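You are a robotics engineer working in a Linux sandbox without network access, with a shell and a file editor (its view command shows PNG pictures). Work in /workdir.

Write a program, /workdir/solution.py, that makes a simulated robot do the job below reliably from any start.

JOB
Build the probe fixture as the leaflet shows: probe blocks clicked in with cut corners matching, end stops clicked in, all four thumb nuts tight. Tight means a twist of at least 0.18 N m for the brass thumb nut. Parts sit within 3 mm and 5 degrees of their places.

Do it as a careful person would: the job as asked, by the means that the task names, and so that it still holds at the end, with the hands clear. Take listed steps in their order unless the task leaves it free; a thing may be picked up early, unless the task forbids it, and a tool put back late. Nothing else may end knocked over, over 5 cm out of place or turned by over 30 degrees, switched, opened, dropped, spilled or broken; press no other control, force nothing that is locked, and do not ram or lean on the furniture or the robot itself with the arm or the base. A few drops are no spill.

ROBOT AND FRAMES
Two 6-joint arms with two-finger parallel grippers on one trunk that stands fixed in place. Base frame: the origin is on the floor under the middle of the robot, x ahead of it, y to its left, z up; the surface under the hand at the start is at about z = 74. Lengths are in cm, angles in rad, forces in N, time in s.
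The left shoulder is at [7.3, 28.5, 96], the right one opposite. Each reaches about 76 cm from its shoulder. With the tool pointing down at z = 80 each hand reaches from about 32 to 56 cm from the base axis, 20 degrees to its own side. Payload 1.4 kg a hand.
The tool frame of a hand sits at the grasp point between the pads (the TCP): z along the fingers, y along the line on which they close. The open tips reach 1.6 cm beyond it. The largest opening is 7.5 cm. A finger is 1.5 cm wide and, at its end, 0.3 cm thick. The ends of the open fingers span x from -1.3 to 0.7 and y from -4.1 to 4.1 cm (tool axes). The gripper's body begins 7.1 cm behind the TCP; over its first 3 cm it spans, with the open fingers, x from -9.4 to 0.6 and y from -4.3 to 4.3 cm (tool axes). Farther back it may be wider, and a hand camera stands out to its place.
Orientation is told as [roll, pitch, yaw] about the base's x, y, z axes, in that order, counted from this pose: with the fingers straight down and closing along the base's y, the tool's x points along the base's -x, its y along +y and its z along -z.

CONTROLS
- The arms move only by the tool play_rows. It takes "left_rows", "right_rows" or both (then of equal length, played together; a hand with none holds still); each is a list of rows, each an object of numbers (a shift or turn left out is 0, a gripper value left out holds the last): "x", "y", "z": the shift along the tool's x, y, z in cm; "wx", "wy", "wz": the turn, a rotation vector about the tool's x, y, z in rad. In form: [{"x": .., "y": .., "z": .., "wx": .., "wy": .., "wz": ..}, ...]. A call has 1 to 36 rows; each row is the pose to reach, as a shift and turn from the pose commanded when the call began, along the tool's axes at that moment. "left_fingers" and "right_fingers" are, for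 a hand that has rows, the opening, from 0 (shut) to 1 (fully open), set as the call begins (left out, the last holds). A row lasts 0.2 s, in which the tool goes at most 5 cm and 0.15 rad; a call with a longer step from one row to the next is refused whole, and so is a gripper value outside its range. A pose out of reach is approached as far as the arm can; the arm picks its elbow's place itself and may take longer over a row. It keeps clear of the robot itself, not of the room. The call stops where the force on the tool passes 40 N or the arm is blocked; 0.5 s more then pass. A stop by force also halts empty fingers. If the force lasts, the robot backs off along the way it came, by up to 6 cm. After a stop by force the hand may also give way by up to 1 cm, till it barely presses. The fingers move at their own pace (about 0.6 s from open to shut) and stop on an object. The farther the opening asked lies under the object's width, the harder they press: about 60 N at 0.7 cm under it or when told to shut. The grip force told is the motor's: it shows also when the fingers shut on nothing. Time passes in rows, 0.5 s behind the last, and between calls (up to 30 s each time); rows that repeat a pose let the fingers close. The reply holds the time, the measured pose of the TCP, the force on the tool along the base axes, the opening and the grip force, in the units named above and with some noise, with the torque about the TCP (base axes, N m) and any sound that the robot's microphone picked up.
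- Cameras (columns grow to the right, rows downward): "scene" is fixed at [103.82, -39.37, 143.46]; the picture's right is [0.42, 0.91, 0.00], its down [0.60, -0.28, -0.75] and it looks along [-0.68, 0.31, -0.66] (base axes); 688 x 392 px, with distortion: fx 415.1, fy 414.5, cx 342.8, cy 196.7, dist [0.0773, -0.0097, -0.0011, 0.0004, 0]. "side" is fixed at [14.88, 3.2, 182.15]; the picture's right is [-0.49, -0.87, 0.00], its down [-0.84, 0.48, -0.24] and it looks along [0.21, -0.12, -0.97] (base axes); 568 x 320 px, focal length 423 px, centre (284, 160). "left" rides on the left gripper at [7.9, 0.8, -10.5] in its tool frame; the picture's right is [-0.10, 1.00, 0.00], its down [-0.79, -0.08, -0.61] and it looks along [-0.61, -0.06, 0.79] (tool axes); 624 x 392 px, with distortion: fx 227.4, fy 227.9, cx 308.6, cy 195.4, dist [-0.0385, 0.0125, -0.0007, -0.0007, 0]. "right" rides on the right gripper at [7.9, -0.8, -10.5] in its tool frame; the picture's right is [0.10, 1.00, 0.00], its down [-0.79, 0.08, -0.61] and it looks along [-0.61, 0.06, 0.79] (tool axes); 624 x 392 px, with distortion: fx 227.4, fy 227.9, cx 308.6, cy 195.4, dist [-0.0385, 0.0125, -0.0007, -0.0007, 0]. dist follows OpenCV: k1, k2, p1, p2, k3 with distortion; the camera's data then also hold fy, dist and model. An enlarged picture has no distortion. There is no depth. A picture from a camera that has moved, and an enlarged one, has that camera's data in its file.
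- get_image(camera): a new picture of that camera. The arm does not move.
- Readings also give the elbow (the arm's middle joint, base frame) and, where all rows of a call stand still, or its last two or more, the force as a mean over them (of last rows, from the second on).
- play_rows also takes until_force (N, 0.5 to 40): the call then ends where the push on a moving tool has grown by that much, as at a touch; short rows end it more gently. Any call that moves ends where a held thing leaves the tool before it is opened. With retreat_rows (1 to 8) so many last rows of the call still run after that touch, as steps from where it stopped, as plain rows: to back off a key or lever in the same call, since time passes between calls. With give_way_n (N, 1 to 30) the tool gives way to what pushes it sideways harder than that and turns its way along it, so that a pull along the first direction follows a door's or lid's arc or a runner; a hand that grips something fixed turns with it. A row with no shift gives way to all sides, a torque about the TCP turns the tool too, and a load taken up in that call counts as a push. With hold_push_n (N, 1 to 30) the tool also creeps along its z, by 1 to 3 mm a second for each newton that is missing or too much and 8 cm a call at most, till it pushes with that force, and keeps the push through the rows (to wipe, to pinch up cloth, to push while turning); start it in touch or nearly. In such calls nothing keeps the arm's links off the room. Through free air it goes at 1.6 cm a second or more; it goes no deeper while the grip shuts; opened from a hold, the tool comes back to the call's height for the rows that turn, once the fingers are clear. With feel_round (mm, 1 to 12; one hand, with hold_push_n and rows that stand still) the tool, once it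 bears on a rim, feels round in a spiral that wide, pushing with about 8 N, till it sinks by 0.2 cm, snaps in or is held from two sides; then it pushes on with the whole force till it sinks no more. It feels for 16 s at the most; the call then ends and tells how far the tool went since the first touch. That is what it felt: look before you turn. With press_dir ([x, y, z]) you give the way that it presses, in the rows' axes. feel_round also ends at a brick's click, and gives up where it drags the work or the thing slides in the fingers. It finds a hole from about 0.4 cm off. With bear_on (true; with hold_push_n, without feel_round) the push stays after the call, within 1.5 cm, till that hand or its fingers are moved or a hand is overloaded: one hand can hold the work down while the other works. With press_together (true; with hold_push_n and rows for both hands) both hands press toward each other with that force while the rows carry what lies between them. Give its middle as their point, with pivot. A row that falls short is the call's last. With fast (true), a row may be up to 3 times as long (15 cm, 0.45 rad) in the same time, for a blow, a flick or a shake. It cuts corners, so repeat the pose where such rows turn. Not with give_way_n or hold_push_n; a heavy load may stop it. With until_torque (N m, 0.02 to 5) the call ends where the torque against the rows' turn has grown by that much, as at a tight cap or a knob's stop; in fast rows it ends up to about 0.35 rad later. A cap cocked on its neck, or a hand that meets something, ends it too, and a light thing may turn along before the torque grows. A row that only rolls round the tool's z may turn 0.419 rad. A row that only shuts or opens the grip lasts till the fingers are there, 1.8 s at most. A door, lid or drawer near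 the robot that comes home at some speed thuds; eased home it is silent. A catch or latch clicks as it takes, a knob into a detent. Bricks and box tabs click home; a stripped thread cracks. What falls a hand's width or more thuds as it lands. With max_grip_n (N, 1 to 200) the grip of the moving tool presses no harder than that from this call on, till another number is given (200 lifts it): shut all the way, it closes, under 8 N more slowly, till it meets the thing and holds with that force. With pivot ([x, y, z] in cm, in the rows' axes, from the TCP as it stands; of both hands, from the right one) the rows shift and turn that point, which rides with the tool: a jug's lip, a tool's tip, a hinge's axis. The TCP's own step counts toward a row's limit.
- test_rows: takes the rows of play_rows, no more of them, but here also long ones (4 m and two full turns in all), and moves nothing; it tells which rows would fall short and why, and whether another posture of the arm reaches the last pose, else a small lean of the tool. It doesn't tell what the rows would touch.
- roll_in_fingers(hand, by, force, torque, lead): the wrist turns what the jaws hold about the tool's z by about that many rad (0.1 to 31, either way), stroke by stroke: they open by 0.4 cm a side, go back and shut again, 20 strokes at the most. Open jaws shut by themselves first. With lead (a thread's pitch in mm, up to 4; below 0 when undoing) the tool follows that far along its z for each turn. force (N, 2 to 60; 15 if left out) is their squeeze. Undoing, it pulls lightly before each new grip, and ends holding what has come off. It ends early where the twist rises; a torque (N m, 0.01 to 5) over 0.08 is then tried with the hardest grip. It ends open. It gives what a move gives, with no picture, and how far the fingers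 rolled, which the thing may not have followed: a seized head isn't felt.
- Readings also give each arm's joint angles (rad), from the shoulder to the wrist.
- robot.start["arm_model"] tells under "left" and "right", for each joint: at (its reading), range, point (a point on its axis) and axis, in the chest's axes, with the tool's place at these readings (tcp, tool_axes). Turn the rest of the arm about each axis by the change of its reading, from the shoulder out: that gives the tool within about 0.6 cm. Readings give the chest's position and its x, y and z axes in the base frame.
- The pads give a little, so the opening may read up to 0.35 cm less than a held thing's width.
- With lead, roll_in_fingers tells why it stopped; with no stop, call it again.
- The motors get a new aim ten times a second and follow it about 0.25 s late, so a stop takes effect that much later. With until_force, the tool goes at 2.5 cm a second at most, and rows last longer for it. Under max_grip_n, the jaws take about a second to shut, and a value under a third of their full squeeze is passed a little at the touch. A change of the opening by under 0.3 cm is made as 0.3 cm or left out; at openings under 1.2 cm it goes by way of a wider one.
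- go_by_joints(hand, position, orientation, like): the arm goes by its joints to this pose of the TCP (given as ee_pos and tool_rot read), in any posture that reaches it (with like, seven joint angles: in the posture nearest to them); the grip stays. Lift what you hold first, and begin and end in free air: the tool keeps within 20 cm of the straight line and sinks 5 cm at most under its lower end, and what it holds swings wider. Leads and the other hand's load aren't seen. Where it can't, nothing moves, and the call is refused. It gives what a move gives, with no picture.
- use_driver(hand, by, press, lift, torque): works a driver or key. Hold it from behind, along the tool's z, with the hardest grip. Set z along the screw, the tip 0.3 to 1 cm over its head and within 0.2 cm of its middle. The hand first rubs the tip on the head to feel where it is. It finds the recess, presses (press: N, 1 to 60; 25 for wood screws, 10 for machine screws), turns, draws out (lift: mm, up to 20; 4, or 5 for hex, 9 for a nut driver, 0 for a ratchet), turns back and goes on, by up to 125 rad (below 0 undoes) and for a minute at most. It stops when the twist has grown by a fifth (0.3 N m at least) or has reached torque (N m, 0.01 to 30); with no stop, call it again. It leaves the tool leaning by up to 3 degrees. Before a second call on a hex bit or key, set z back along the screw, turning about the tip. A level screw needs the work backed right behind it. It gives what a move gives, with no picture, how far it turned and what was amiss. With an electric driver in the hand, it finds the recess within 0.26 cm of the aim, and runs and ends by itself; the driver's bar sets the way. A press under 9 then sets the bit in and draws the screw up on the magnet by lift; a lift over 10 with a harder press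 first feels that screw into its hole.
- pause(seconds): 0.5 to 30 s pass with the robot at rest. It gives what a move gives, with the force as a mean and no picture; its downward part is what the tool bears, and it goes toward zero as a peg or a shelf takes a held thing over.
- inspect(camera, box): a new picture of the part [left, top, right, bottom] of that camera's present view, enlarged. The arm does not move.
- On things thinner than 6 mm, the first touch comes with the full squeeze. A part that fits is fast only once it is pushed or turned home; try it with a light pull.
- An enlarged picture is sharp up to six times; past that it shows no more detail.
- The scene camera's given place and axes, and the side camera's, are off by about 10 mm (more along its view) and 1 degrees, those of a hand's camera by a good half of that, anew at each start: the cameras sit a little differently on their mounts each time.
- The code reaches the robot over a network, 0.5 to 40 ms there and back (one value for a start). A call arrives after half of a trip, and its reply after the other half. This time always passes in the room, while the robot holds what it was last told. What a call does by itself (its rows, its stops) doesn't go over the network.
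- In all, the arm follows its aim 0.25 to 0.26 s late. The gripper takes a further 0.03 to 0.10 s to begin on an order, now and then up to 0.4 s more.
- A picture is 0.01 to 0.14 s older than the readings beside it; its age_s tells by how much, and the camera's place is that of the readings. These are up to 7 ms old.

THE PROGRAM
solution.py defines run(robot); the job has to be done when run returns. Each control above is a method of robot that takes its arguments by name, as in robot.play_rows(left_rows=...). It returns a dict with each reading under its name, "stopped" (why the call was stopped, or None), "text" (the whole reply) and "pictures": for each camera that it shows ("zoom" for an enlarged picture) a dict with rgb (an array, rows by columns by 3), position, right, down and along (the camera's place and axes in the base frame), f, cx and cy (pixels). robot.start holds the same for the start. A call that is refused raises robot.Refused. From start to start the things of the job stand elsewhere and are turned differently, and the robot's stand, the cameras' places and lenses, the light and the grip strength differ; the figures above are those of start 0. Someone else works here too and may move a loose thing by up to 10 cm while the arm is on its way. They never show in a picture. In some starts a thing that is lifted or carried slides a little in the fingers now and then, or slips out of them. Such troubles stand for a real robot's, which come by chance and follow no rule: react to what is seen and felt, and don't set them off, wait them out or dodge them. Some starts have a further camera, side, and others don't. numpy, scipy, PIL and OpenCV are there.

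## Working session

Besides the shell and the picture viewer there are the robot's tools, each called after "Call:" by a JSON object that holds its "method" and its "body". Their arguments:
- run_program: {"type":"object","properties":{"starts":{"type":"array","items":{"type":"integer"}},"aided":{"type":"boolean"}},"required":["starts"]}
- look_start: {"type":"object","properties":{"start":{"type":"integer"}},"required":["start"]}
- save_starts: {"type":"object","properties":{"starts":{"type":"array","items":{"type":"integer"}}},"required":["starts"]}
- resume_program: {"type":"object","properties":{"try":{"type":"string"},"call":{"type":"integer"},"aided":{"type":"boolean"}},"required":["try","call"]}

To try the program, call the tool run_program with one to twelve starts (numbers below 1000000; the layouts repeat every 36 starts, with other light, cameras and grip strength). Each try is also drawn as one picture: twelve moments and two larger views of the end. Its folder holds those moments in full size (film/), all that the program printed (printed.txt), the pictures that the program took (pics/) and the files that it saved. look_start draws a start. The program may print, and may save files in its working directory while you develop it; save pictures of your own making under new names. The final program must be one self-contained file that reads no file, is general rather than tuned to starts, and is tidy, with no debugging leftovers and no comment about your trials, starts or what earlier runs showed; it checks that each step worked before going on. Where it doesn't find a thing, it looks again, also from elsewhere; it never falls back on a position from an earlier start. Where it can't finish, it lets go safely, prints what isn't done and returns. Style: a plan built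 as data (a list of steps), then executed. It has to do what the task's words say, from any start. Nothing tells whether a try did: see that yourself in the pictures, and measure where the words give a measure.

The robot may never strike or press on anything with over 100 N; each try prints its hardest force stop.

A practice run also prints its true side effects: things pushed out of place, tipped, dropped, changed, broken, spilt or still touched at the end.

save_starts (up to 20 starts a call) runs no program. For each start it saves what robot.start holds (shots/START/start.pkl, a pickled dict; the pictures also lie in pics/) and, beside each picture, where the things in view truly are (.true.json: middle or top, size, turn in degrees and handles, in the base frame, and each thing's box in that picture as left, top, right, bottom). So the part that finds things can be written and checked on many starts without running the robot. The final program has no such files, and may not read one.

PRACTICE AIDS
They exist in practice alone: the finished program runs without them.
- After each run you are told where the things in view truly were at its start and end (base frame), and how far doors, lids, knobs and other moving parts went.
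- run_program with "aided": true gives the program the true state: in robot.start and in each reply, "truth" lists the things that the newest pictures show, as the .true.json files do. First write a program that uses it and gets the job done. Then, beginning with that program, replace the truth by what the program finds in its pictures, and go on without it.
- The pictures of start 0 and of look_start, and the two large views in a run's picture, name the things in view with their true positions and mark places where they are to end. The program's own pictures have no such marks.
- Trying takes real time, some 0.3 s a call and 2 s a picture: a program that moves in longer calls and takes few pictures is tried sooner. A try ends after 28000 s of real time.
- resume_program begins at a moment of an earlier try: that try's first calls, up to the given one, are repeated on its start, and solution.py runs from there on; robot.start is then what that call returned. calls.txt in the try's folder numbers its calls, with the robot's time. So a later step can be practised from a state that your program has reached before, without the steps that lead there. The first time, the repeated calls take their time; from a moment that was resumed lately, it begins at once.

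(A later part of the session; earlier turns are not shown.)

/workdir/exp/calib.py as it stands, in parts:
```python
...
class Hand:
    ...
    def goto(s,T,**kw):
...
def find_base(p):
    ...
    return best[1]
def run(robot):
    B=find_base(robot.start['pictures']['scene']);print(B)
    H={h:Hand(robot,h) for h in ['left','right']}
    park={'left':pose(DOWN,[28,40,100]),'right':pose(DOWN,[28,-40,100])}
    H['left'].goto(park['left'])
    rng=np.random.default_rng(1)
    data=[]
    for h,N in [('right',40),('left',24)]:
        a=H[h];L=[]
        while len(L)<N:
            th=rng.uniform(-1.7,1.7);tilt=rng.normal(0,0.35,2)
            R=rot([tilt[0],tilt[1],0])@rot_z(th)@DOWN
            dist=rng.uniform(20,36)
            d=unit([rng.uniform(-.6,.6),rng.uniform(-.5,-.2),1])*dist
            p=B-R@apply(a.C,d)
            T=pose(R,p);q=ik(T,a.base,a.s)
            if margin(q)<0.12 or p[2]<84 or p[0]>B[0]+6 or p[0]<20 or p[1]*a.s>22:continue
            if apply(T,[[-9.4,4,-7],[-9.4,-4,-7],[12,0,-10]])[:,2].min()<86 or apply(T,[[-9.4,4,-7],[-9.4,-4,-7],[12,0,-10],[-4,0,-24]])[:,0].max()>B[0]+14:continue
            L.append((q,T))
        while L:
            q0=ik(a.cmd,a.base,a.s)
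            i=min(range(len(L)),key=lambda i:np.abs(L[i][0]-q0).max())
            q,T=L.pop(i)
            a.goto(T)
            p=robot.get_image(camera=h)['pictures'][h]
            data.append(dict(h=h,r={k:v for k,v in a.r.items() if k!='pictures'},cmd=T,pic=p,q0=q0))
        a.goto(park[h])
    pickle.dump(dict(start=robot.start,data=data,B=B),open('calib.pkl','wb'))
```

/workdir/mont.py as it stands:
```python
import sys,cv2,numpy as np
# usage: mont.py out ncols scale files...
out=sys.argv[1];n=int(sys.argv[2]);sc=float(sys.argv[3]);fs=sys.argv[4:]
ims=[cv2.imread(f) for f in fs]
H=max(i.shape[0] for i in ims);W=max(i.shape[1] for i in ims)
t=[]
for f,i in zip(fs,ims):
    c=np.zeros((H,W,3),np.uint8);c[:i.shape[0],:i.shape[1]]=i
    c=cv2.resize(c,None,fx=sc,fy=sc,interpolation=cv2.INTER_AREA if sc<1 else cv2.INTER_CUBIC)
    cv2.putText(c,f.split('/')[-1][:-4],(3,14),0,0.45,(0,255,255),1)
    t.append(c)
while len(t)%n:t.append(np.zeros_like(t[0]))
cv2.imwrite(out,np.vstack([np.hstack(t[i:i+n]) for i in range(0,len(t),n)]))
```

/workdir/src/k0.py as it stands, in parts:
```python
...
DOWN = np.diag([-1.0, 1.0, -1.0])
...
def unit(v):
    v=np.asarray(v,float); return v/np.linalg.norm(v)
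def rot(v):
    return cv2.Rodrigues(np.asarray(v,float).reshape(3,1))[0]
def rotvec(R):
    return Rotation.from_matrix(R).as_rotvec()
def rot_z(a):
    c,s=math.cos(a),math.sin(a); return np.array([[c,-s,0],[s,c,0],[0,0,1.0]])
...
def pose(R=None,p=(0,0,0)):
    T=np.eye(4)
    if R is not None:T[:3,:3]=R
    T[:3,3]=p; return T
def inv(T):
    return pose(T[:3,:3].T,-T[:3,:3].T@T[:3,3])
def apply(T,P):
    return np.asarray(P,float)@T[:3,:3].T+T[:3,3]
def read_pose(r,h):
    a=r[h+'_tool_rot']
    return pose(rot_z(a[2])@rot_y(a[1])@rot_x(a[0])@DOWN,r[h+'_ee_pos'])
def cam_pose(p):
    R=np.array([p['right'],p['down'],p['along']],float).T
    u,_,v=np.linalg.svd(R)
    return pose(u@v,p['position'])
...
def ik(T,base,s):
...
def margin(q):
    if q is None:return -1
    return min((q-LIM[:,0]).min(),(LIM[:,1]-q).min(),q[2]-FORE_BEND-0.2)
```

Call:
{"method": "run_program", "body": {"starts": [0,15,21,3]}}

```text
start 0: the program ran to its end; ended at 103 s after 131 calls; force stops 0; side effects: none; picture: runs/007_start0/film.png
truly, at the start (base frame, cm): white floating plate middle [39.6, 25.0, 75.3], turned -63.0 degrees; steel spring middle [62.4, -28.6, 75.3], turned -47.0 degrees; steel spring middle [34.8, -46.9, 75.3], turned -90.0 degrees; steel spring middle [27.0, -29.8, 75.3], turned -58.0 degrees; steel spring middle [29.6, -7.1, 75.3], turned 8.0 degrees; red probe block middle [51.4, -29.9, 76.3], turned -88.0 degrees; yellow probe block middle [26.4, -14.2, 75.5], turned -8.0 degrees; blue probe block middle [51.2, -24.4, 76.3], turned -88.0 degrees; green probe block middle [63.9, -33.4, 75.5], turned -159.0 degrees; brass thumb nut middle [36.3, -17.7, 75.7], turned -98.0 degrees; orange end stop middle [45.3, -19.1, 75.8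], turned -88.0 degrees; brass thumb nut middle [35.0, -24.8, 75.7], turned -88.0 degrees; orange end stop middle [45.4, -24.6, 75.8], turned -88.0 degrees; brass thumb nut middle [38.3, -29.9, 75.7], turned -40.0 degrees; orange end stop middle [45.6, -30.1, 75.8], turned -88.0 degrees; brass thumb nut middle [41.3, -50.2, 75.0], turned -41.0 degrees
truly, at the end (base frame, cm): white floating plate middle [39.6, 25.0, 75.3], turned -63.0 degrees; steel spring middle [62.4, -28.6, 75.3], turned -47.0 degrees; steel spring middle [34.8, -46.9, 75.3], turned -90.0 degrees; steel spring middle [27.0, -29.8, 75.3], turned -58.0 degrees; steel spring middle [29.6, -7.1, 75.3], turned 8.0 degrees; red probe block middle [51.4, -29.9, 76.3], turned -88.0 degrees; yellow probe block middle [26.4, -14.2, 75.5], turned -8.0 degrees; blue probe block middle [51.2, -24.4, 76.3], turned -88.0 degrees; green probe block middle [63.9, -33.4, 75.5], turned -159.0 degrees; brass thumb nut middle [36.3, -17.7, 75.7], turned -98.0 degrees; orange end stop middle [45.3, -19.1, 75.8], turned -88.0 degrees; brass thumb nut middle [35.0, -24.8, 75.7], turned -88.0 degrees; orange end stop middle [45.4, -24.6, 75.8], turned -88.0 degrees; brass thumb nut middle [38.3, -29.9, 75.7], turned -40.0 degrees; orange end stop middle [45.6, -30.1, 75.8], turned -88.0 degrees; brass thumb nut middle [41.3, -50.2, 75.0], turned -41.0 degrees
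[45.42913287 -4.96193283 75.3       ]

start 15: the program ran to its end; ended at 95 s after 131 calls; force stops 0; side effects: none; picture: runs/007_start15/film.png
truly, at the start (base frame, cm): white floating plate middle [42.0, 44.5, 75.3], turned -79.0 degrees; steel spring middle [64.6, -26.0, 75.3], turned -167.0 degrees; steel spring middle [31.8, -6.2, 75.3], turned -134.0 degrees; steel spring middle [36.8, 11.9, 75.3], turned -20.0 degrees; steel spring middle [29.9, -0.6, 75.3], turned -79.0 degrees; red probe block middle [56.0, -17.2, 76.3], turned -90.0 degrees; yellow probe block middle [36.6, 7.3, 75.5], turned -90.0 degrees; blue probe block middle [56.0, -11.7, 76.3], turned -90.0 degrees; green probe block middle [38.0, -30.4, 75.5], turned 126.0 degrees; brass thumb nut middle [36.5, 26.0, 75.0], turned 26.0 degrees; orange end stop middle [50.2, -6.2, 75.8], turned -90.0 degrees; brass thumb nut middle [39.8, -11.7, 75.7], turned -90.0 degrees; orange end stop middle [50.2, -11.7, 75.8], turned -90.0 degrees; brass thumb nut middle [39.8, -17.2, 75.7], turned -90.0 degrees; orange end stop middle [50.2, -17.2, 75.8], turned -90.0 degrees; brass thumb nut middle [30.0, -13.7, 75.0], turned 16.0 degrees
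truly, at the end (base frame, cm): white floating plate middle [42.0, 44.5, 75.3], turned -79.0 degrees; steel spring middle [64.6, -26.0, 75.3], turned -167.0 degrees; steel spring middle [31.8, -6.2, 75.3], turned -134.0 degrees; steel spring middle [36.8, 11.9, 75.3], turned -20.0 degrees; steel spring middle [29.9, -0.6, 75.3], turned -79.0 degrees; red probe block middle [56.0, -17.2, 76.3], turned -90.0 degrees; yellow probe block middle [36.6, 7.3, 75.5], turned -90.0 degrees; blue probe block middle [56.0, -11.7, 76.3], turned -90.0 degrees; green probe block middle [38.0, -30.4, 75.5], turned 126.0 degrees; brass thumb nut middle [36.5, 26.0, 75.0], turned 26.0 degrees; orange end stop middle [50.2, -6.2, 75.8], turned -90.0 degrees; brass thumb nut middle [39.8, -11.7, 75.7], turned -90.0 degrees; orange end stop middle [50.2, -11.7, 75.8], turned -90.0 degrees; brass thumb nut middle [39.8, -17.2, 75.7], turned -90.0 degrees; orange end stop middle [50.2, -17.2, 75.8], turned -90.0 degrees; brass thumb nut middle [30.0, -13.7, 75.0], turned 16.0 degrees
[49.7884188  10.72995066 75.3       ]

start 21: the program ran to its end; ended at 102 s after 131 calls; force stops 0; side effects: none; picture: runs/007_start21/film.png
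truly, at the start (base frame, cm): white floating plate middle [37.6, 28.2, 75.3], turned 6.0 degrees; steel spring middle [62.2, -31.2, 75.3], turned -172.0 degrees; steel spring middle [55.8, -30.3, 75.3], turned -112.0 degrees; steel spring middle [26.2, -8.8, 75.3], turned -50.0 degrees; steel spring middle [27.8, -47.1, 75.3], turned -31.0 degrees; red probe block middle [46.0, -32.3, 76.3], turned -90.0 degrees; yellow probe block middle [23.2, -0.1, 75.5], turned -102.0 degrees; blue probe block middle [46.0, -26.8, 76.3], turned -90.0 degrees; green probe block middle [33.3, -47.3, 75.5], turned -35.0 degrees; brass thumb nut middle [27.1, -14.7, 75.0], turned -72.0 degrees; orange end stop middle [40.2, -21.3, 75.8], turned -90.0 degrees; brass thumb nut middle [32.5, -25.9, 75.7], turned 122.0 degrees; orange end stop middle [40.2, -26.8, 75.8], turned -90.0 degrees; brass thumb nut middle [29.8, -32.3, 75.7], turned -90.0 degrees; orange end stop middle [40.2, -32.3, 75.8], turned -90.0 degrees; brass thumb nut middle [41.3, -50.0, 75.0], turned 70.0 degrees
truly, at the end (base frame, cm): white floating plate middle [37.6, 28.2, 75.3], turned 6.0 degrees; steel spring middle [62.2, -31.2, 75.3], turned -172.0 degrees; steel spring middle [55.8, -30.3, 75.3], turned -112.0 degrees; steel spring middle [26.2, -8.8, 75.3], turned -50.0 degrees; steel spring middle [27.8, -47.1, 75.3], turned -31.0 degrees; red probe block middle [46.0, -32.3, 76.3], turned -90.0 degrees; yellow probe block middle [23.2, -0.1, 75.5], turned -102.0 degrees; blue probe block middle [46.0, -26.8, 76.3], turned -90.0 degrees; green probe block middle [33.3, -47.3, 75.5], turned -35.0 degrees; brass thumb nut middle [27.1, -14.7, 75.0], turned -72.0 degrees; orange end stop middle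 [40.2, -21.3, 75.8], turned -90.0 degrees; brass thumb nut middle [32.5, -25.9, 75.7], turned 122.0 degrees; orange end stop middle [40.2, -26.8, 75.8], turned -90.0 degrees; brass thumb nut middle [29.8, -32.3, 75.7], turned -90.0 degrees; orange end stop middle [40.2, -32.3, 75.8], turned -90.0 degrees; brass thumb nut middle [41.3, -50.0, 75.0], turned 70.0 degrees
[37.10050206 -3.10613129 75.3       ]

start 3: the program ran to its end; ended at 100 s after 131 calls; force stops 0; side effects: none; picture: runs/007_start3/film.png
truly, at the start (base frame, cm): white floating plate middle [41.0, 41.5, 75.3], turned 84.0 degrees; steel spring middle [59.2, -21.2, 75.3], turned 49.0 degrees; steel spring middle [51.4, -11.5, 74.7], turned -97.0 degrees; steel spring middle [27.6, 17.6, 75.3], turned -67.0 degrees; steel spring middle [51.8, 16.0, 75.3], turned -49.0 degrees; red probe block middle [46.6, -16.6, 76.3], turned -92.0 degrees; yellow probe block middle [51.6, -2.7, 75.5], turned -66.0 degrees; blue probe block middle [46.7, -11.1, 76.3], turned -92.0 degrees; green probe block middle [39.5, -29.4, 75.5], turned -113.0 degrees; brass thumb nut middle [23.8, 1.1, 75.0], turned 167.0 degrees; orange end stop middle [41.1, -5.4, 75.8], turned -92.0 degrees; brass thumb nut middle [35.7, -12.1, 75.8], turned 29.0 degrees; orange end stop middle [40.9, -10.9, 75.8], turned -92.0 degrees; brass thumb nut middle [30.4, -16.1, 75.7], turned -92.0 degrees; orange end stop middle [40.8, -16.4, 75.8], turned -92.0 degrees; brass thumb nut middle [23.2, -29.0, 75.0], turned -111.0 degrees
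truly, at the end (base frame, cm): white floating plate middle [41.0, 41.5, 75.3], turned 84.0 degrees; steel spring middle [59.2, -21.2, 75.3], turned 49.0 degrees; steel spring middle [51.4, -11.5, 74.7], turned -97.0 degrees; steel spring middle [27.6, 17.6, 75.3], turned -67.0 degrees; steel spring middle [51.8, 16.0, 75.3], turned -49.0 degrees; red probe block middle [46.6, -16.6, 76.3], turned -92.0 degrees; yellow probe block middle [51.6, -2.7, 75.5], turned -66.0 degrees; blue probe block middle [46.7, -11.1, 76.3], turned -92.0 degrees; green probe block middle [39.5, -29.4, 75.5], turned -113.0 degrees; brass thumb nut middle [23.8, 1.1, 75.0], turned 167.0 degrees; orange end stop middle [41.1, -5.4, 75.8], turned -92.0 degrees; brass thumb nut middle [35.7, -12.1, 75.8], turned 29.0 degrees; orange end stop middle [40.9, -10.9, 75.8], turned -92.0 degrees; brass thumb nut middle [30.4, -16.1, 75.7], turned -92.0 degrees; orange end stop middle [40.8, -16.4, 75.8], turned -92.0 degrees; brass thumb nut middle [23.2, -29.0, 75.0], turned -111.0 degrees
[43.75381604 14.42869092 75.3       ]
```

```bash
cd /workdir; ls -la --time-style=full-iso runs/*/calib.pkl runs/*/solution.py; df -h .
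```

```text
-rw-r--r-- 1 agent agent      749 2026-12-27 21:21:09.990501644 +0000 runs/004_start0/solution.py
-rw-r--r-- 1 agent agent     1567 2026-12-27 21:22:42.589631996 +0000 runs/005_start0/solution.py
-rw-r--r-- 1 agent agent 49954202 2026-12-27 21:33:50.108797009 +0000 runs/007_start0/calib.pkl
-rw-r--r-- 1 agent agent     5672 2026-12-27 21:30:05.582482119 +0000 runs/007_start0/solution.py
-rw-r--r-- 1 agent agent 49954411 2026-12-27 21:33:35.348796386 +0000 runs/007_start15/calib.pkl
-rw-r--r-- 1 agent agent     5672 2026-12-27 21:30:01.520563924 +0000 runs/007_start15/solution.py
-rw-r--r-- 1 agent agent 49953944 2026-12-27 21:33:42.548796690 +0000 runs/007_start21/calib.pkl
-rw-r--r-- 1 agent agent     5672 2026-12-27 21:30:02.602953958 +0000 runs/007_start21/solution.py
-rw-r--r-- 1 agent agent 49954145 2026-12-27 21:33:45.040796795 +0000 runs/007_start3/calib.pkl
-rw-r--r-- 1 agent agent     5672 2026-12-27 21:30:05.919413180 +0000 runs/007_start3/solution.py
Filesystem      Size  Used Avail Use% Mounted on
/dev/vda        252G  1.9G   80G   3% /
```

```bash
cd /workdir; cat > src/k1.py <<'E'
class Picture:
    def __init__(s,p,T=None):
        s.rgb=p['rgb'];s.f=np.array([p['f'],p.get('fy',p['f'])]);s.c=np.array([p['cx'],p['cy']])
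        s.dist=np.array(p.get('dist',np.zeros(5)),float)
        s.T=cam_pose(p) if T is None else T
        s.h,s.w=s.rgb.shape[:2]
    def pix(s,C):
        z=np.maximum(C[...,2],1e-3);x=C[...,0]/z;y=C[...,1]/z
        if s.dist.any():
            k1,k2,p1,p2,k3=s.dist;r=x*x+y*y;g=1+r*(k1+r*(k2+r*k3))
            x,y=x*g+2*p1*x*y+p2*(r+2*x*x),y*g+p1*(r+2*y*y)+2*p2*x*y
        return np.stack([x,y],-1)*s.f+s.c
    def project(s,P):
        return s.pix(apply(inv(s.T),P))
    def rays(s,uv):
        K=np.array([[s.f[0],0,s.c[0]],[0,s.f[1],s.c[1]],[0,0,1]])
        n=cv2.undistortPoints(np.array(uv,float).reshape(-1,1,2),K,s.dist).reshape(-1,2)
        return np.c_[n,np.ones(len(n))]@s.T[:3,:3].T
    def on_plane(s,uv,z):
        d=s.rays(uv);return s.T[:3,3]+d*((z-s.T[2,3])/d[:,2])[:,None]
def sample(img,uv):
    uv=np.asarray(uv,np.float32)
    return cv2.remap(img,uv[...,0],uv[...,1],cv2.INTER_LINEAR,borderMode=cv2.BORDER_REPLICATE)
E
cat > tmp/c.py <<'E'
exec(open('src/k0.py').read());exec(open('src/k1.py').read())
import pickle
D=pickle.load(open('runs/007_start0/calib.pkl','rb'))
ims=[]
for i in [3,10,17,24,31,45,50,60]:
    p=Picture(D['data'][i]['pic'])
    ims.append(p.rgb[:,:,::-1])
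cv2.imwrite('tmp/a.png',cv2.resize(np.vstack([np.hstack(ims[i:i+4]) for i in (0,4)]),None,fx=.7,fy=.7,interpolation=cv2.INTER_AREA))
for d in D['data'][:12]:
    E=inv(d['cmd'])@read_pose(d['r'],d['h']);print(E[:3,3].round(2),rotvec(E[:3,:3]).round(3),d['r'][d['h']+'_force'])
E
python3 tmp/c.py
```

```text
[0.18 0.12 0.28] [-0.    -0.003 -0.003] [-5.3, -3.8, -2.1]
[ 0.05  0.21 -0.15] [-0.007 -0.005 -0.008] [-6.5, -1.3, -0.6]
[-0.22  0.07 -0.23] [-0.004  0.002 -0.004] [2.3, 1.6, 0.2]
[-0.19  0.14  0.14] [ 0.004 -0.    -0.004] [-5.4, -2.1, -1.6]
[ 0.04 -0.06 -0.18] [ 0.004 -0.003 -0.01 ] [-5.0, -0.9, -0.4]
[-0.14  0.22 -0.14] [-0.004  0.001 -0.002] [2.4, 0.4, 0.4]
[-0.01  0.25 -0.32] [-0.013  0.009 -0.001] [5.3, 3.1, -0.3]
[-0.04 -0.06 -0.37] [-0.006  0.009 -0.001] [-5.8, -3.5, -0.4]
[ 0.12 -0.42  0.49] [ 0.013 -0.008 -0.001] [-7.1, -2.9, -2.5]
[ 0.02  0.18 -0.37] [-0.007  0.005  0.007] [-6.6, -5.7, -1.0]
[ 0.16 -0.25  0.26] [ 0.012 -0.001  0.001] [-0.9, -0.4, -1.7]
[-0.06  0.    0.17] [-0.001 -0.003  0.   ] [3.5, 1.5, 0.1]
```

View /workdir/tmp/a.png

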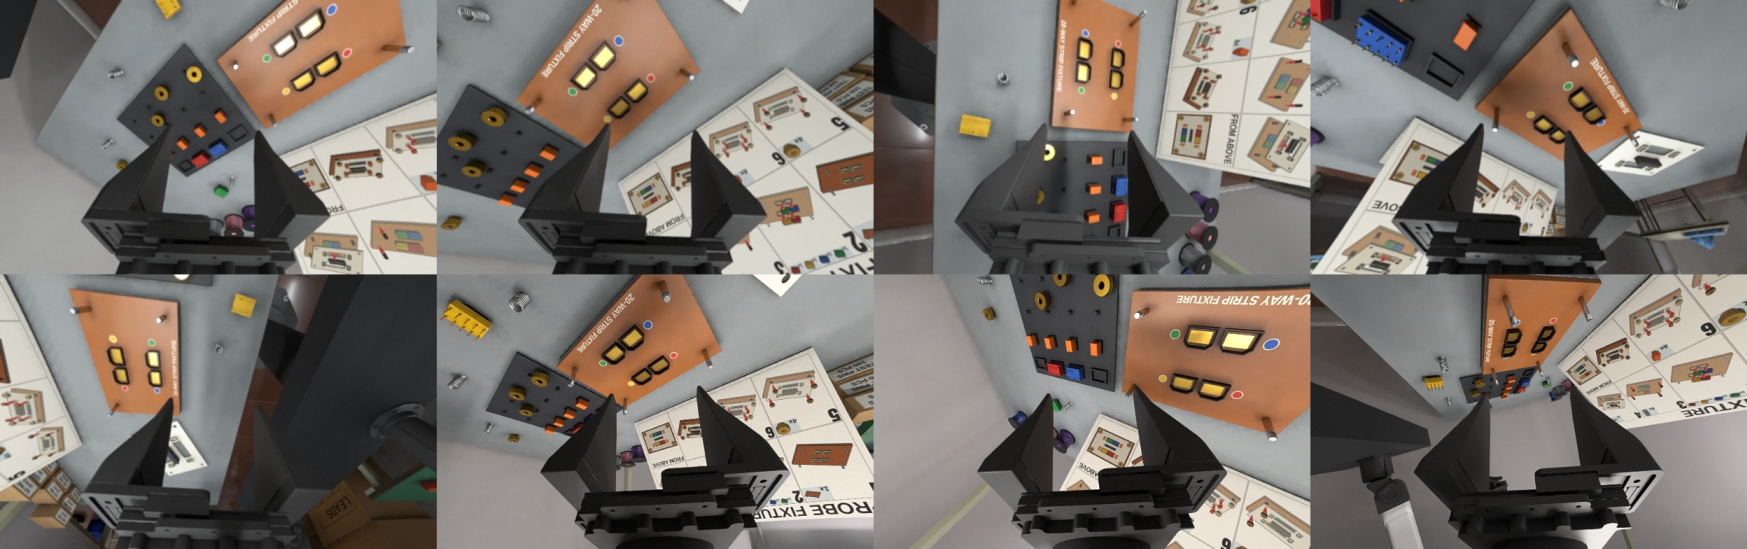

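```bash
cd /workdir; cat > tmp/dots.py <<'E'
exec(open('src/k0.py').read());exec(open('src/k1.py').read())
import pickle
from scipy.optimize import least_squares
np.set_printoptions(precision=3,suppress=True,linewidth=170)
def dots(p,B):
    hsv=cv2.cvtColor(p.rgb,cv2.COLOR_RGB2HSV).astype(int);H,S,V=hsv[...,0],hsv[...,1],hsv[...,2]
    out={}
    for n,m in dict(g=(H>50)&(H<85)&(S>70),b=(H>98)&(H<125)&(S>90),r=((H>168)|(H<4))&(S>100),y=(H>19)&(H<32)&(S>90)).items():
        k,l,st,c=cv2.connectedComponentsWithStats((m&(V>90)).astype(np.uint8))
        e=dict(g=(-2.7,-5.3),b=(-2.7,5.3),r=(2.7,5.3),y=(2.7,-5.3))[n]
        best=None
        for i in range(1,k):
            X=p.on_plane([c[i]],75.4)[0];dd=np.linalg.norm(X-p.T[:3,3])
            a=st[i,4]*(dd/227)**2
            # ring of orange round it
            ring=p.project(X+np.array([[np.cos(t),np.sin(t),0] for t in np.arange(12)*np.pi/6])*0.85)
            h=sample(hsv.astype(np.float32),ring[None])[0]
            if np.linalg.norm(X[:2]-B[:2]-e)<5 and 0.15<a<1.6 and ((h[:,0]>5)&(h[:,0]<19)&(h[:,1]>50)).mean()>.7:
                if best is None or st[i,4]>best[0]:best=(st[i,4],c[i])
        if best:out[n]=best[1]
    return out
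if __name__=='__main__':
  D=pickle.load(open('runs/007_start0/calib.pkl','rb'))
  G=[]
  for i,d in enumerate(D['data']):
    p=Picture(d['pic']);o=dots(p,D['B'])
    if len(o)==4:
        X=p.on_plane([o[k] for k in 'gbry'],75.4)
        G.append([np.linalg.norm(X[a]-X[b]) for a,b in [(0,1),(3,2),(0,3),(1,2),(0,2),(1,3)]]+list(X.mean(0)[:2]))
        print(i,d['h'],np.array(G[-1])) if len(G)%4==0 else 0
  print(len(G),np.median(G,0))
E
python3 tmp/dots.py
```

```text
9 right [10.079 10.135  6.866  7.038 12.324 12.208 45.213 -1.45 ]
15 right [10.261 10.421  7.033  7.08  12.664 12.372 45.901 -1.28 ]
40 left [ 9.647  9.625  6.493  6.518 11.697 11.556 44.645 -1.039]
45 left [ 9.691  9.643  6.44   6.498 11.744 11.518 44.656 -1.438]
51 left [ 9.854  9.851  6.604  6.601 11.854 11.866 45.223 -1.717]
55 left [ 9.822  9.801  6.631  6.61  11.884 11.789 45.429 -1.958]
63 left [ 9.626  9.665  6.412  6.526 11.707 11.521 44.53  -2.189]
28 [ 9.875  9.838  6.597  6.606 11.936 11.836 45.223 -1.425]
```

```bash
cd /workdir; cat > tmp/c.py <<'E'
exec(open('tmp/dots.py').read().split("if __name__")[0])
D=pickle.load(open('runs/007_start0/calib.pkl','rb'))
O=np.array([[-3.3,-4.9,0],[-3.3,4.9,0],[3.3,4.9,0],[3.3,-4.9,0]])
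ims=[]
for i in [9,15,40,51]:
    p=Picture(D['data'][i]['pic']);o=dots(p,D['B']);uv=np.array([o[k] for k in 'gbry'])
    T0=pose(rot_z(.03),[45.3,-1.5,75.4])
    f=lambda x:(p.project(apply(T0@pose(rot(x[3:]),x[:3]),O))-uv).ravel()
    x=least_squares(f,np.zeros(6)).x;T=T0@pose(rot(x[3:]),x[:3]);print(x,f(x))
    gx,gy=np.meshgrid(np.arange(-10,10,1/30),np.arange(-13,13,1/30),indexing='ij')
    im=sample(p.rgb,p.project(apply(T,np.stack([gx,gy,0*gx],-1))))[:,:,::-1].copy()
    for k in range(-12,13,2):
        cv2.line(im,((k+13)*30,0),((k+13)*30,600),(255,255,255),1);cv2.line(im,(0,(k+10)*30),(780,(k+10)*30),(255,255,255),1)
        cv2.putText(im,str(k),((k+13)*30,12),0,.4,(0,255,255));cv2.putText(im,str(k),(0,(k+10)*30),0,.4,(0,255,255))
    ims.append(im)
cv2.imwrite('tmp/a.png',np.vstack([np.hstack(ims[:2]),np.hstack(ims[2:])]))
E
python3 tmp/c.py
```

```text
[-0.362  0.349  1.032  0.051 -0.011 -0.014] [-0.009  0.028  0.013 -0.057 -0.052  0.058  0.056 -0.024]
[-0.021  0.191  1.467  0.06  -0.03  -0.003] [ 0.27   0.153 -0.199 -0.361  0.002  0.467 -0.039 -0.223]
[-0.611  0.231 -0.232  0.005  0.012 -0.07 ] [-0.035  0.005  0.022 -0.01  -0.038  0.013  0.055 -0.007]
[-0.126 -0.223  0.138  0.001  0.011 -0.065] [-0.023 -0.017  0.036 -0.011 -0.07  -0.006  0.056  0.04 ]
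```

View /workdir/tmp/a.png

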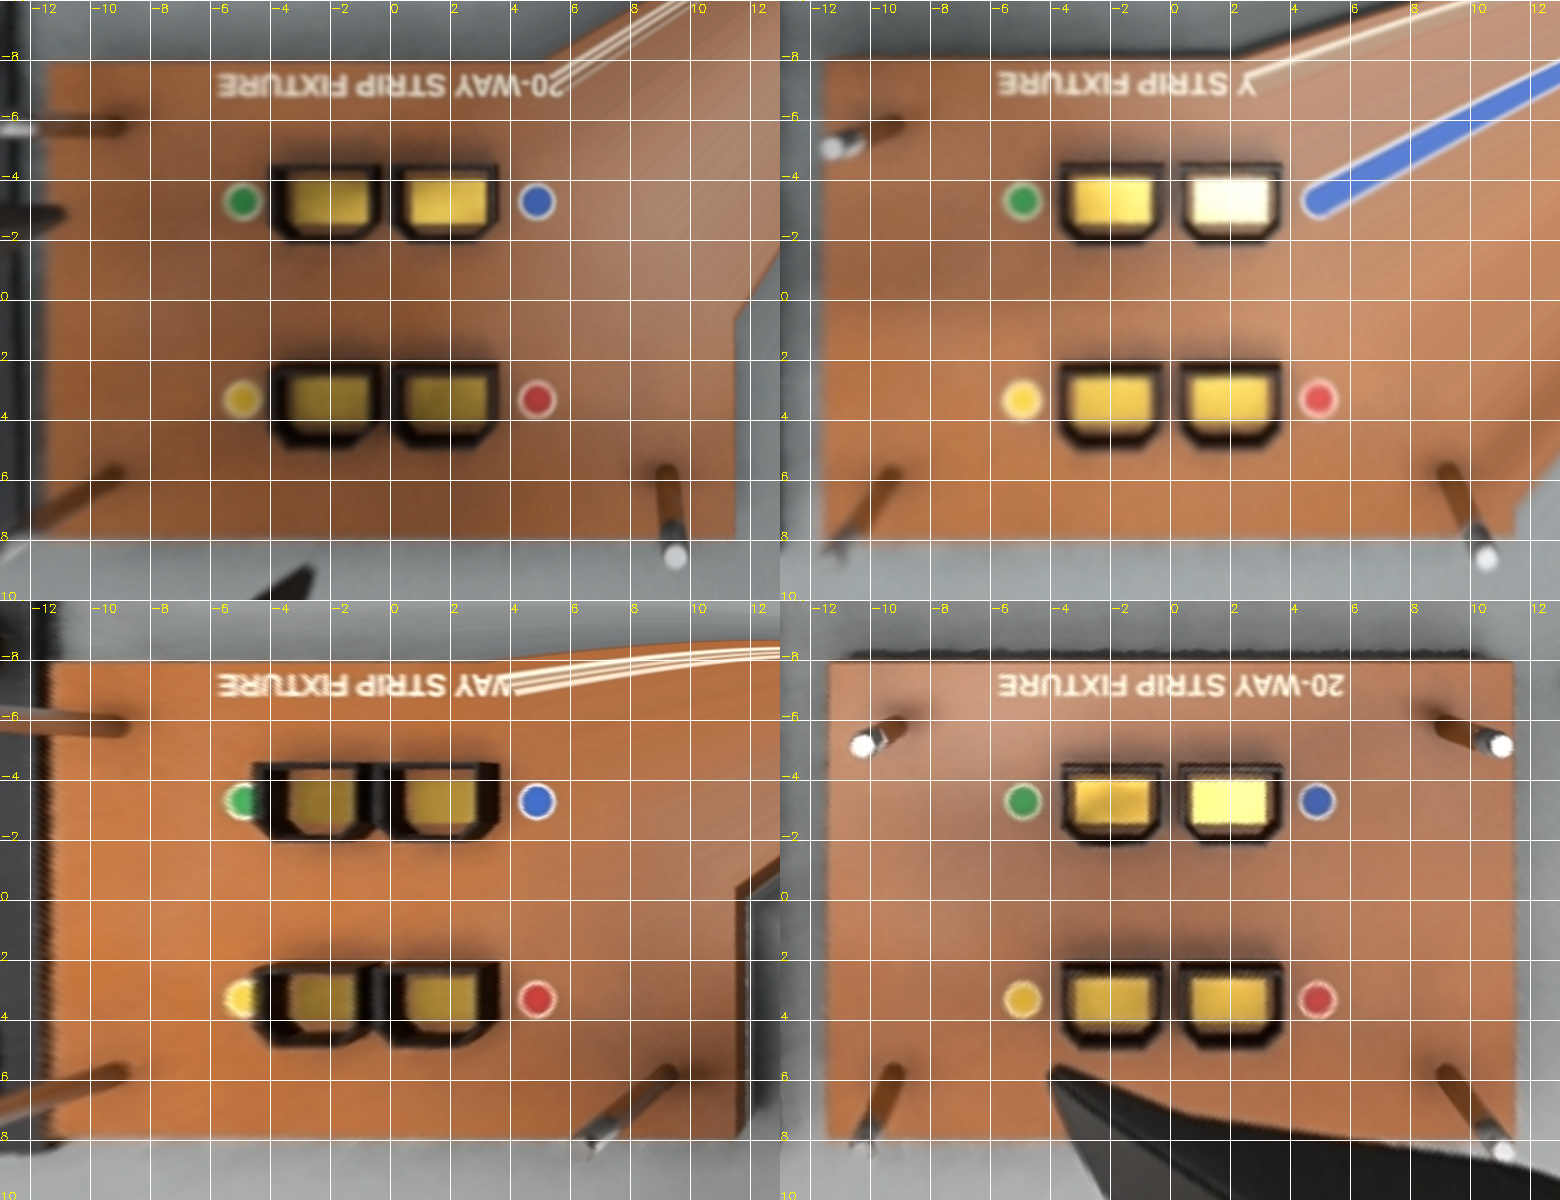

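```bash
cd /workdir; python3 - <<'E'
s=open('exp/calib.py').read()
open('exp/hand.py','w').write(s[:s.index('def run(')])
E
cat > exp/geo.py <<'E'
def lookpose(a,X,az,el,dist,rng,xmax):
    best=None
    for i in range(6000):
        th=rng.uniform(-2.2,2.2);tilt=rng.normal(0,0.5,2)
        R=rot([tilt[0],tilt[1],0])@rot_z(th)@DOWN
        d=unit([rng.uniform(-.5,.5),rng.uniform(-.55,-.12),1])*dist
        T=pose(R,X-R@apply(a.C,d));q=ik(T,a.base,a.s)
        if margin(q)<0.1:continue
        pts=apply(T,[[0,4,1.6],[0,-4,1.6],[-9.4,4,-7],[-9.4,-4,-7],[11,0,-10],[-4,0,-20]])
        if pts[:,2].min()<80.5 or pts[:,0].max()>xmax or pts[:,0].min()<17:continue
        v=unit(apply(T,a.C[:3,3])-X)
        c=-v@np.array([math.cos(az)*math.cos(el),math.sin(az)*math.cos(el),math.sin(el)])
        if best is None or c<best[0]:best=(c,T)
    return best[1]
def run(robot):
    B=find_base(robot.start['pictures']['scene'])
    H={h:Hand(robot,h) for h in ['left','right']}
    H['left'].goto(pose(DOWN,[28,40,100]))
    rng=np.random.default_rng(1);data=[]
    tr=robot.start['truth'];tr=tr['things'] if isinstance(tr,dict) else tr
    def P(n,k=0):return np.array(sorted([t['centre'] for t in tr if n in t['name']],key=lambda c:np.hypot(c[0]-38,c[1]+25))[k])
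    jobs=[('right',P('yellow'),2.6,[(3.14,1.4),(3.14,.6),(-1.57,.6),(1.57,.7),(0,.8)],16),('right',P('green'),2.6,[(3.14,1.4),(3.14,.6),(-1.57,.7),(1.57,.7)],16),
      ('right',P('spring'),2,[(3.14,1.4),(2,.6)],16),('right',P('nut'),2,[(3.14,1.2),(-1.5,.5)],16),('right',P('stop'),2,[(3.14,1.2),(2,.6),(-1.6,.6)],16),
      ('left',P('plate'),9,[(3.14,1.5),(3.14,.7),(1.57,.8)],24)]
    for h,X,rad,views,dist in jobs:
        a=H[h]
        for az,el in views:
            T=lookpose(a,X,az,el,dist,rng,B[0]+14)
            up=pose(None,[0,0,6]);
            if margin(ik(up@a.cmd,a.base,a.s))>0 and margin(ik(up@T,a.base,a.s))>0: a.goto(up@a.cmd);a.goto(up@T)
            a.goto(T)
            p=robot.get_image(camera=h)['pictures'][h]
            c=Picture(p).project(X);w=227*rad/dist*1.25
            z=robot.inspect(camera=h,box=[max(0,c[0]-w*1.3),max(0,c[1]-w),min(624,c[0]+w*1.3),c[1]+w])['pictures']['zoom']
            data.append(dict(h=h,r={k:v for k,v in a.r.items() if k!='pictures'},pic=p,zoom=z,X=X))
    pickle.dump(dict(start=robot.start,data=data,B=B),open('calib.pkl','wb'))
E
cat src/k0.py src/k1.py exp/hand.py exp/geo.py > solution.py
```

```text
(no output)
```

Call:
{"method": "run_program", "body": {"starts": [2], "aided": true}}

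```text
start 2: the program ran to its end; ended at 106 s after 92 calls; force stops 0; side effects: none; picture: runs/008_start2/film.png
truly, at the start (base frame, cm): white floating plate middle [44.3, 39.1, 75.3], turned 81.0 degrees; steel spring middle [25.9, -22.8, 75.3], turned -1.0 degrees; steel spring middle [58.6, -9.4, 75.3], turned -166.0 degrees; steel spring middle [59.7, -17.6, 75.3], turned -156.0 degrees; steel spring middle [36.7, -34.0, 75.3], turned -71.0 degrees; red probe block middle [51.0, -22.2, 76.3], turned -90.0 degrees; yellow probe block middle [33.4, 6.0, 75.5], turned -61.0 degrees; blue probe block middle [51.0, -16.7, 76.3], turned -90.0 degrees; green probe block middle [43.9, -33.8, 75.3], turned -2.0 degrees; brass thumb nut middle [26.2, -3.2, 75.0], turned -38.0 degrees; orange end stop middle [45.2, -11.2, 75.8], turned -90.0 degrees; brass thumb nut middle [34.8, -16.7, 75.7], turned -90.0 degrees; orange end stop middle [45.2, -16.7, 75.8], turned -90.0 degrees; brass thumb nut middle [41.2, -23.8, 75.7], turned 84.0 degrees; orange end stop middle [45.2, -22.2, 75.8], turned -90.0 degrees; brass thumb nut middle [26.9, -29.8, 75.0], turned 101.0 degrees
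truly, at the end (base frame, cm): white floating plate middle [44.3, 39.1, 75.3], turned 81.0 degrees; steel spring middle [25.9, -22.8, 75.3], turned -1.0 degrees; steel spring middle [58.6, -9.4, 75.3], turned -166.0 degrees; steel spring middle [59.7, -17.6, 75.3], turned -156.0 degrees; steel spring middle [36.7, -34.0, 75.3], turned -71.0 degrees; red probe block middle [51.0, -22.2, 76.3], turned -90.0 degrees; yellow probe block middle [33.4, 6.0, 75.5], turned -61.0 degrees; blue probe block middle [51.0, -16.7, 76.3], turned -90.0 degrees; green probe block middle [43.9, -33.8, 75.3], turned -2.0 degrees; brass thumb nut middle [26.2, -3.2, 75.0], turned -38.0 degrees; orange end stop middle [45.2, -11.2, 75.8], turned -90.0 degrees; brass thumb nut middle [34.8, -16.7, 75.7], turned -90.0 degrees; orange end stop middle [45.2, -16.7, 75.8], turned -90.0 degrees; brass thumb nut middle [41.2, -23.8, 75.7], turned 84.0 degrees; orange end stop middle [45.2, -22.2, 75.8], turned -90.0 degrees; brass thumb nut middle [26.9, -29.8, 75.0], turned 101.0 degrees
```

```bash
cd /workdir; d=$(ls -d runs/*_start2 | tail -1); python3 mont.py tmp/a.png 4 0.75 $d/pics/*zoom.png
```

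```text
(no output)
```

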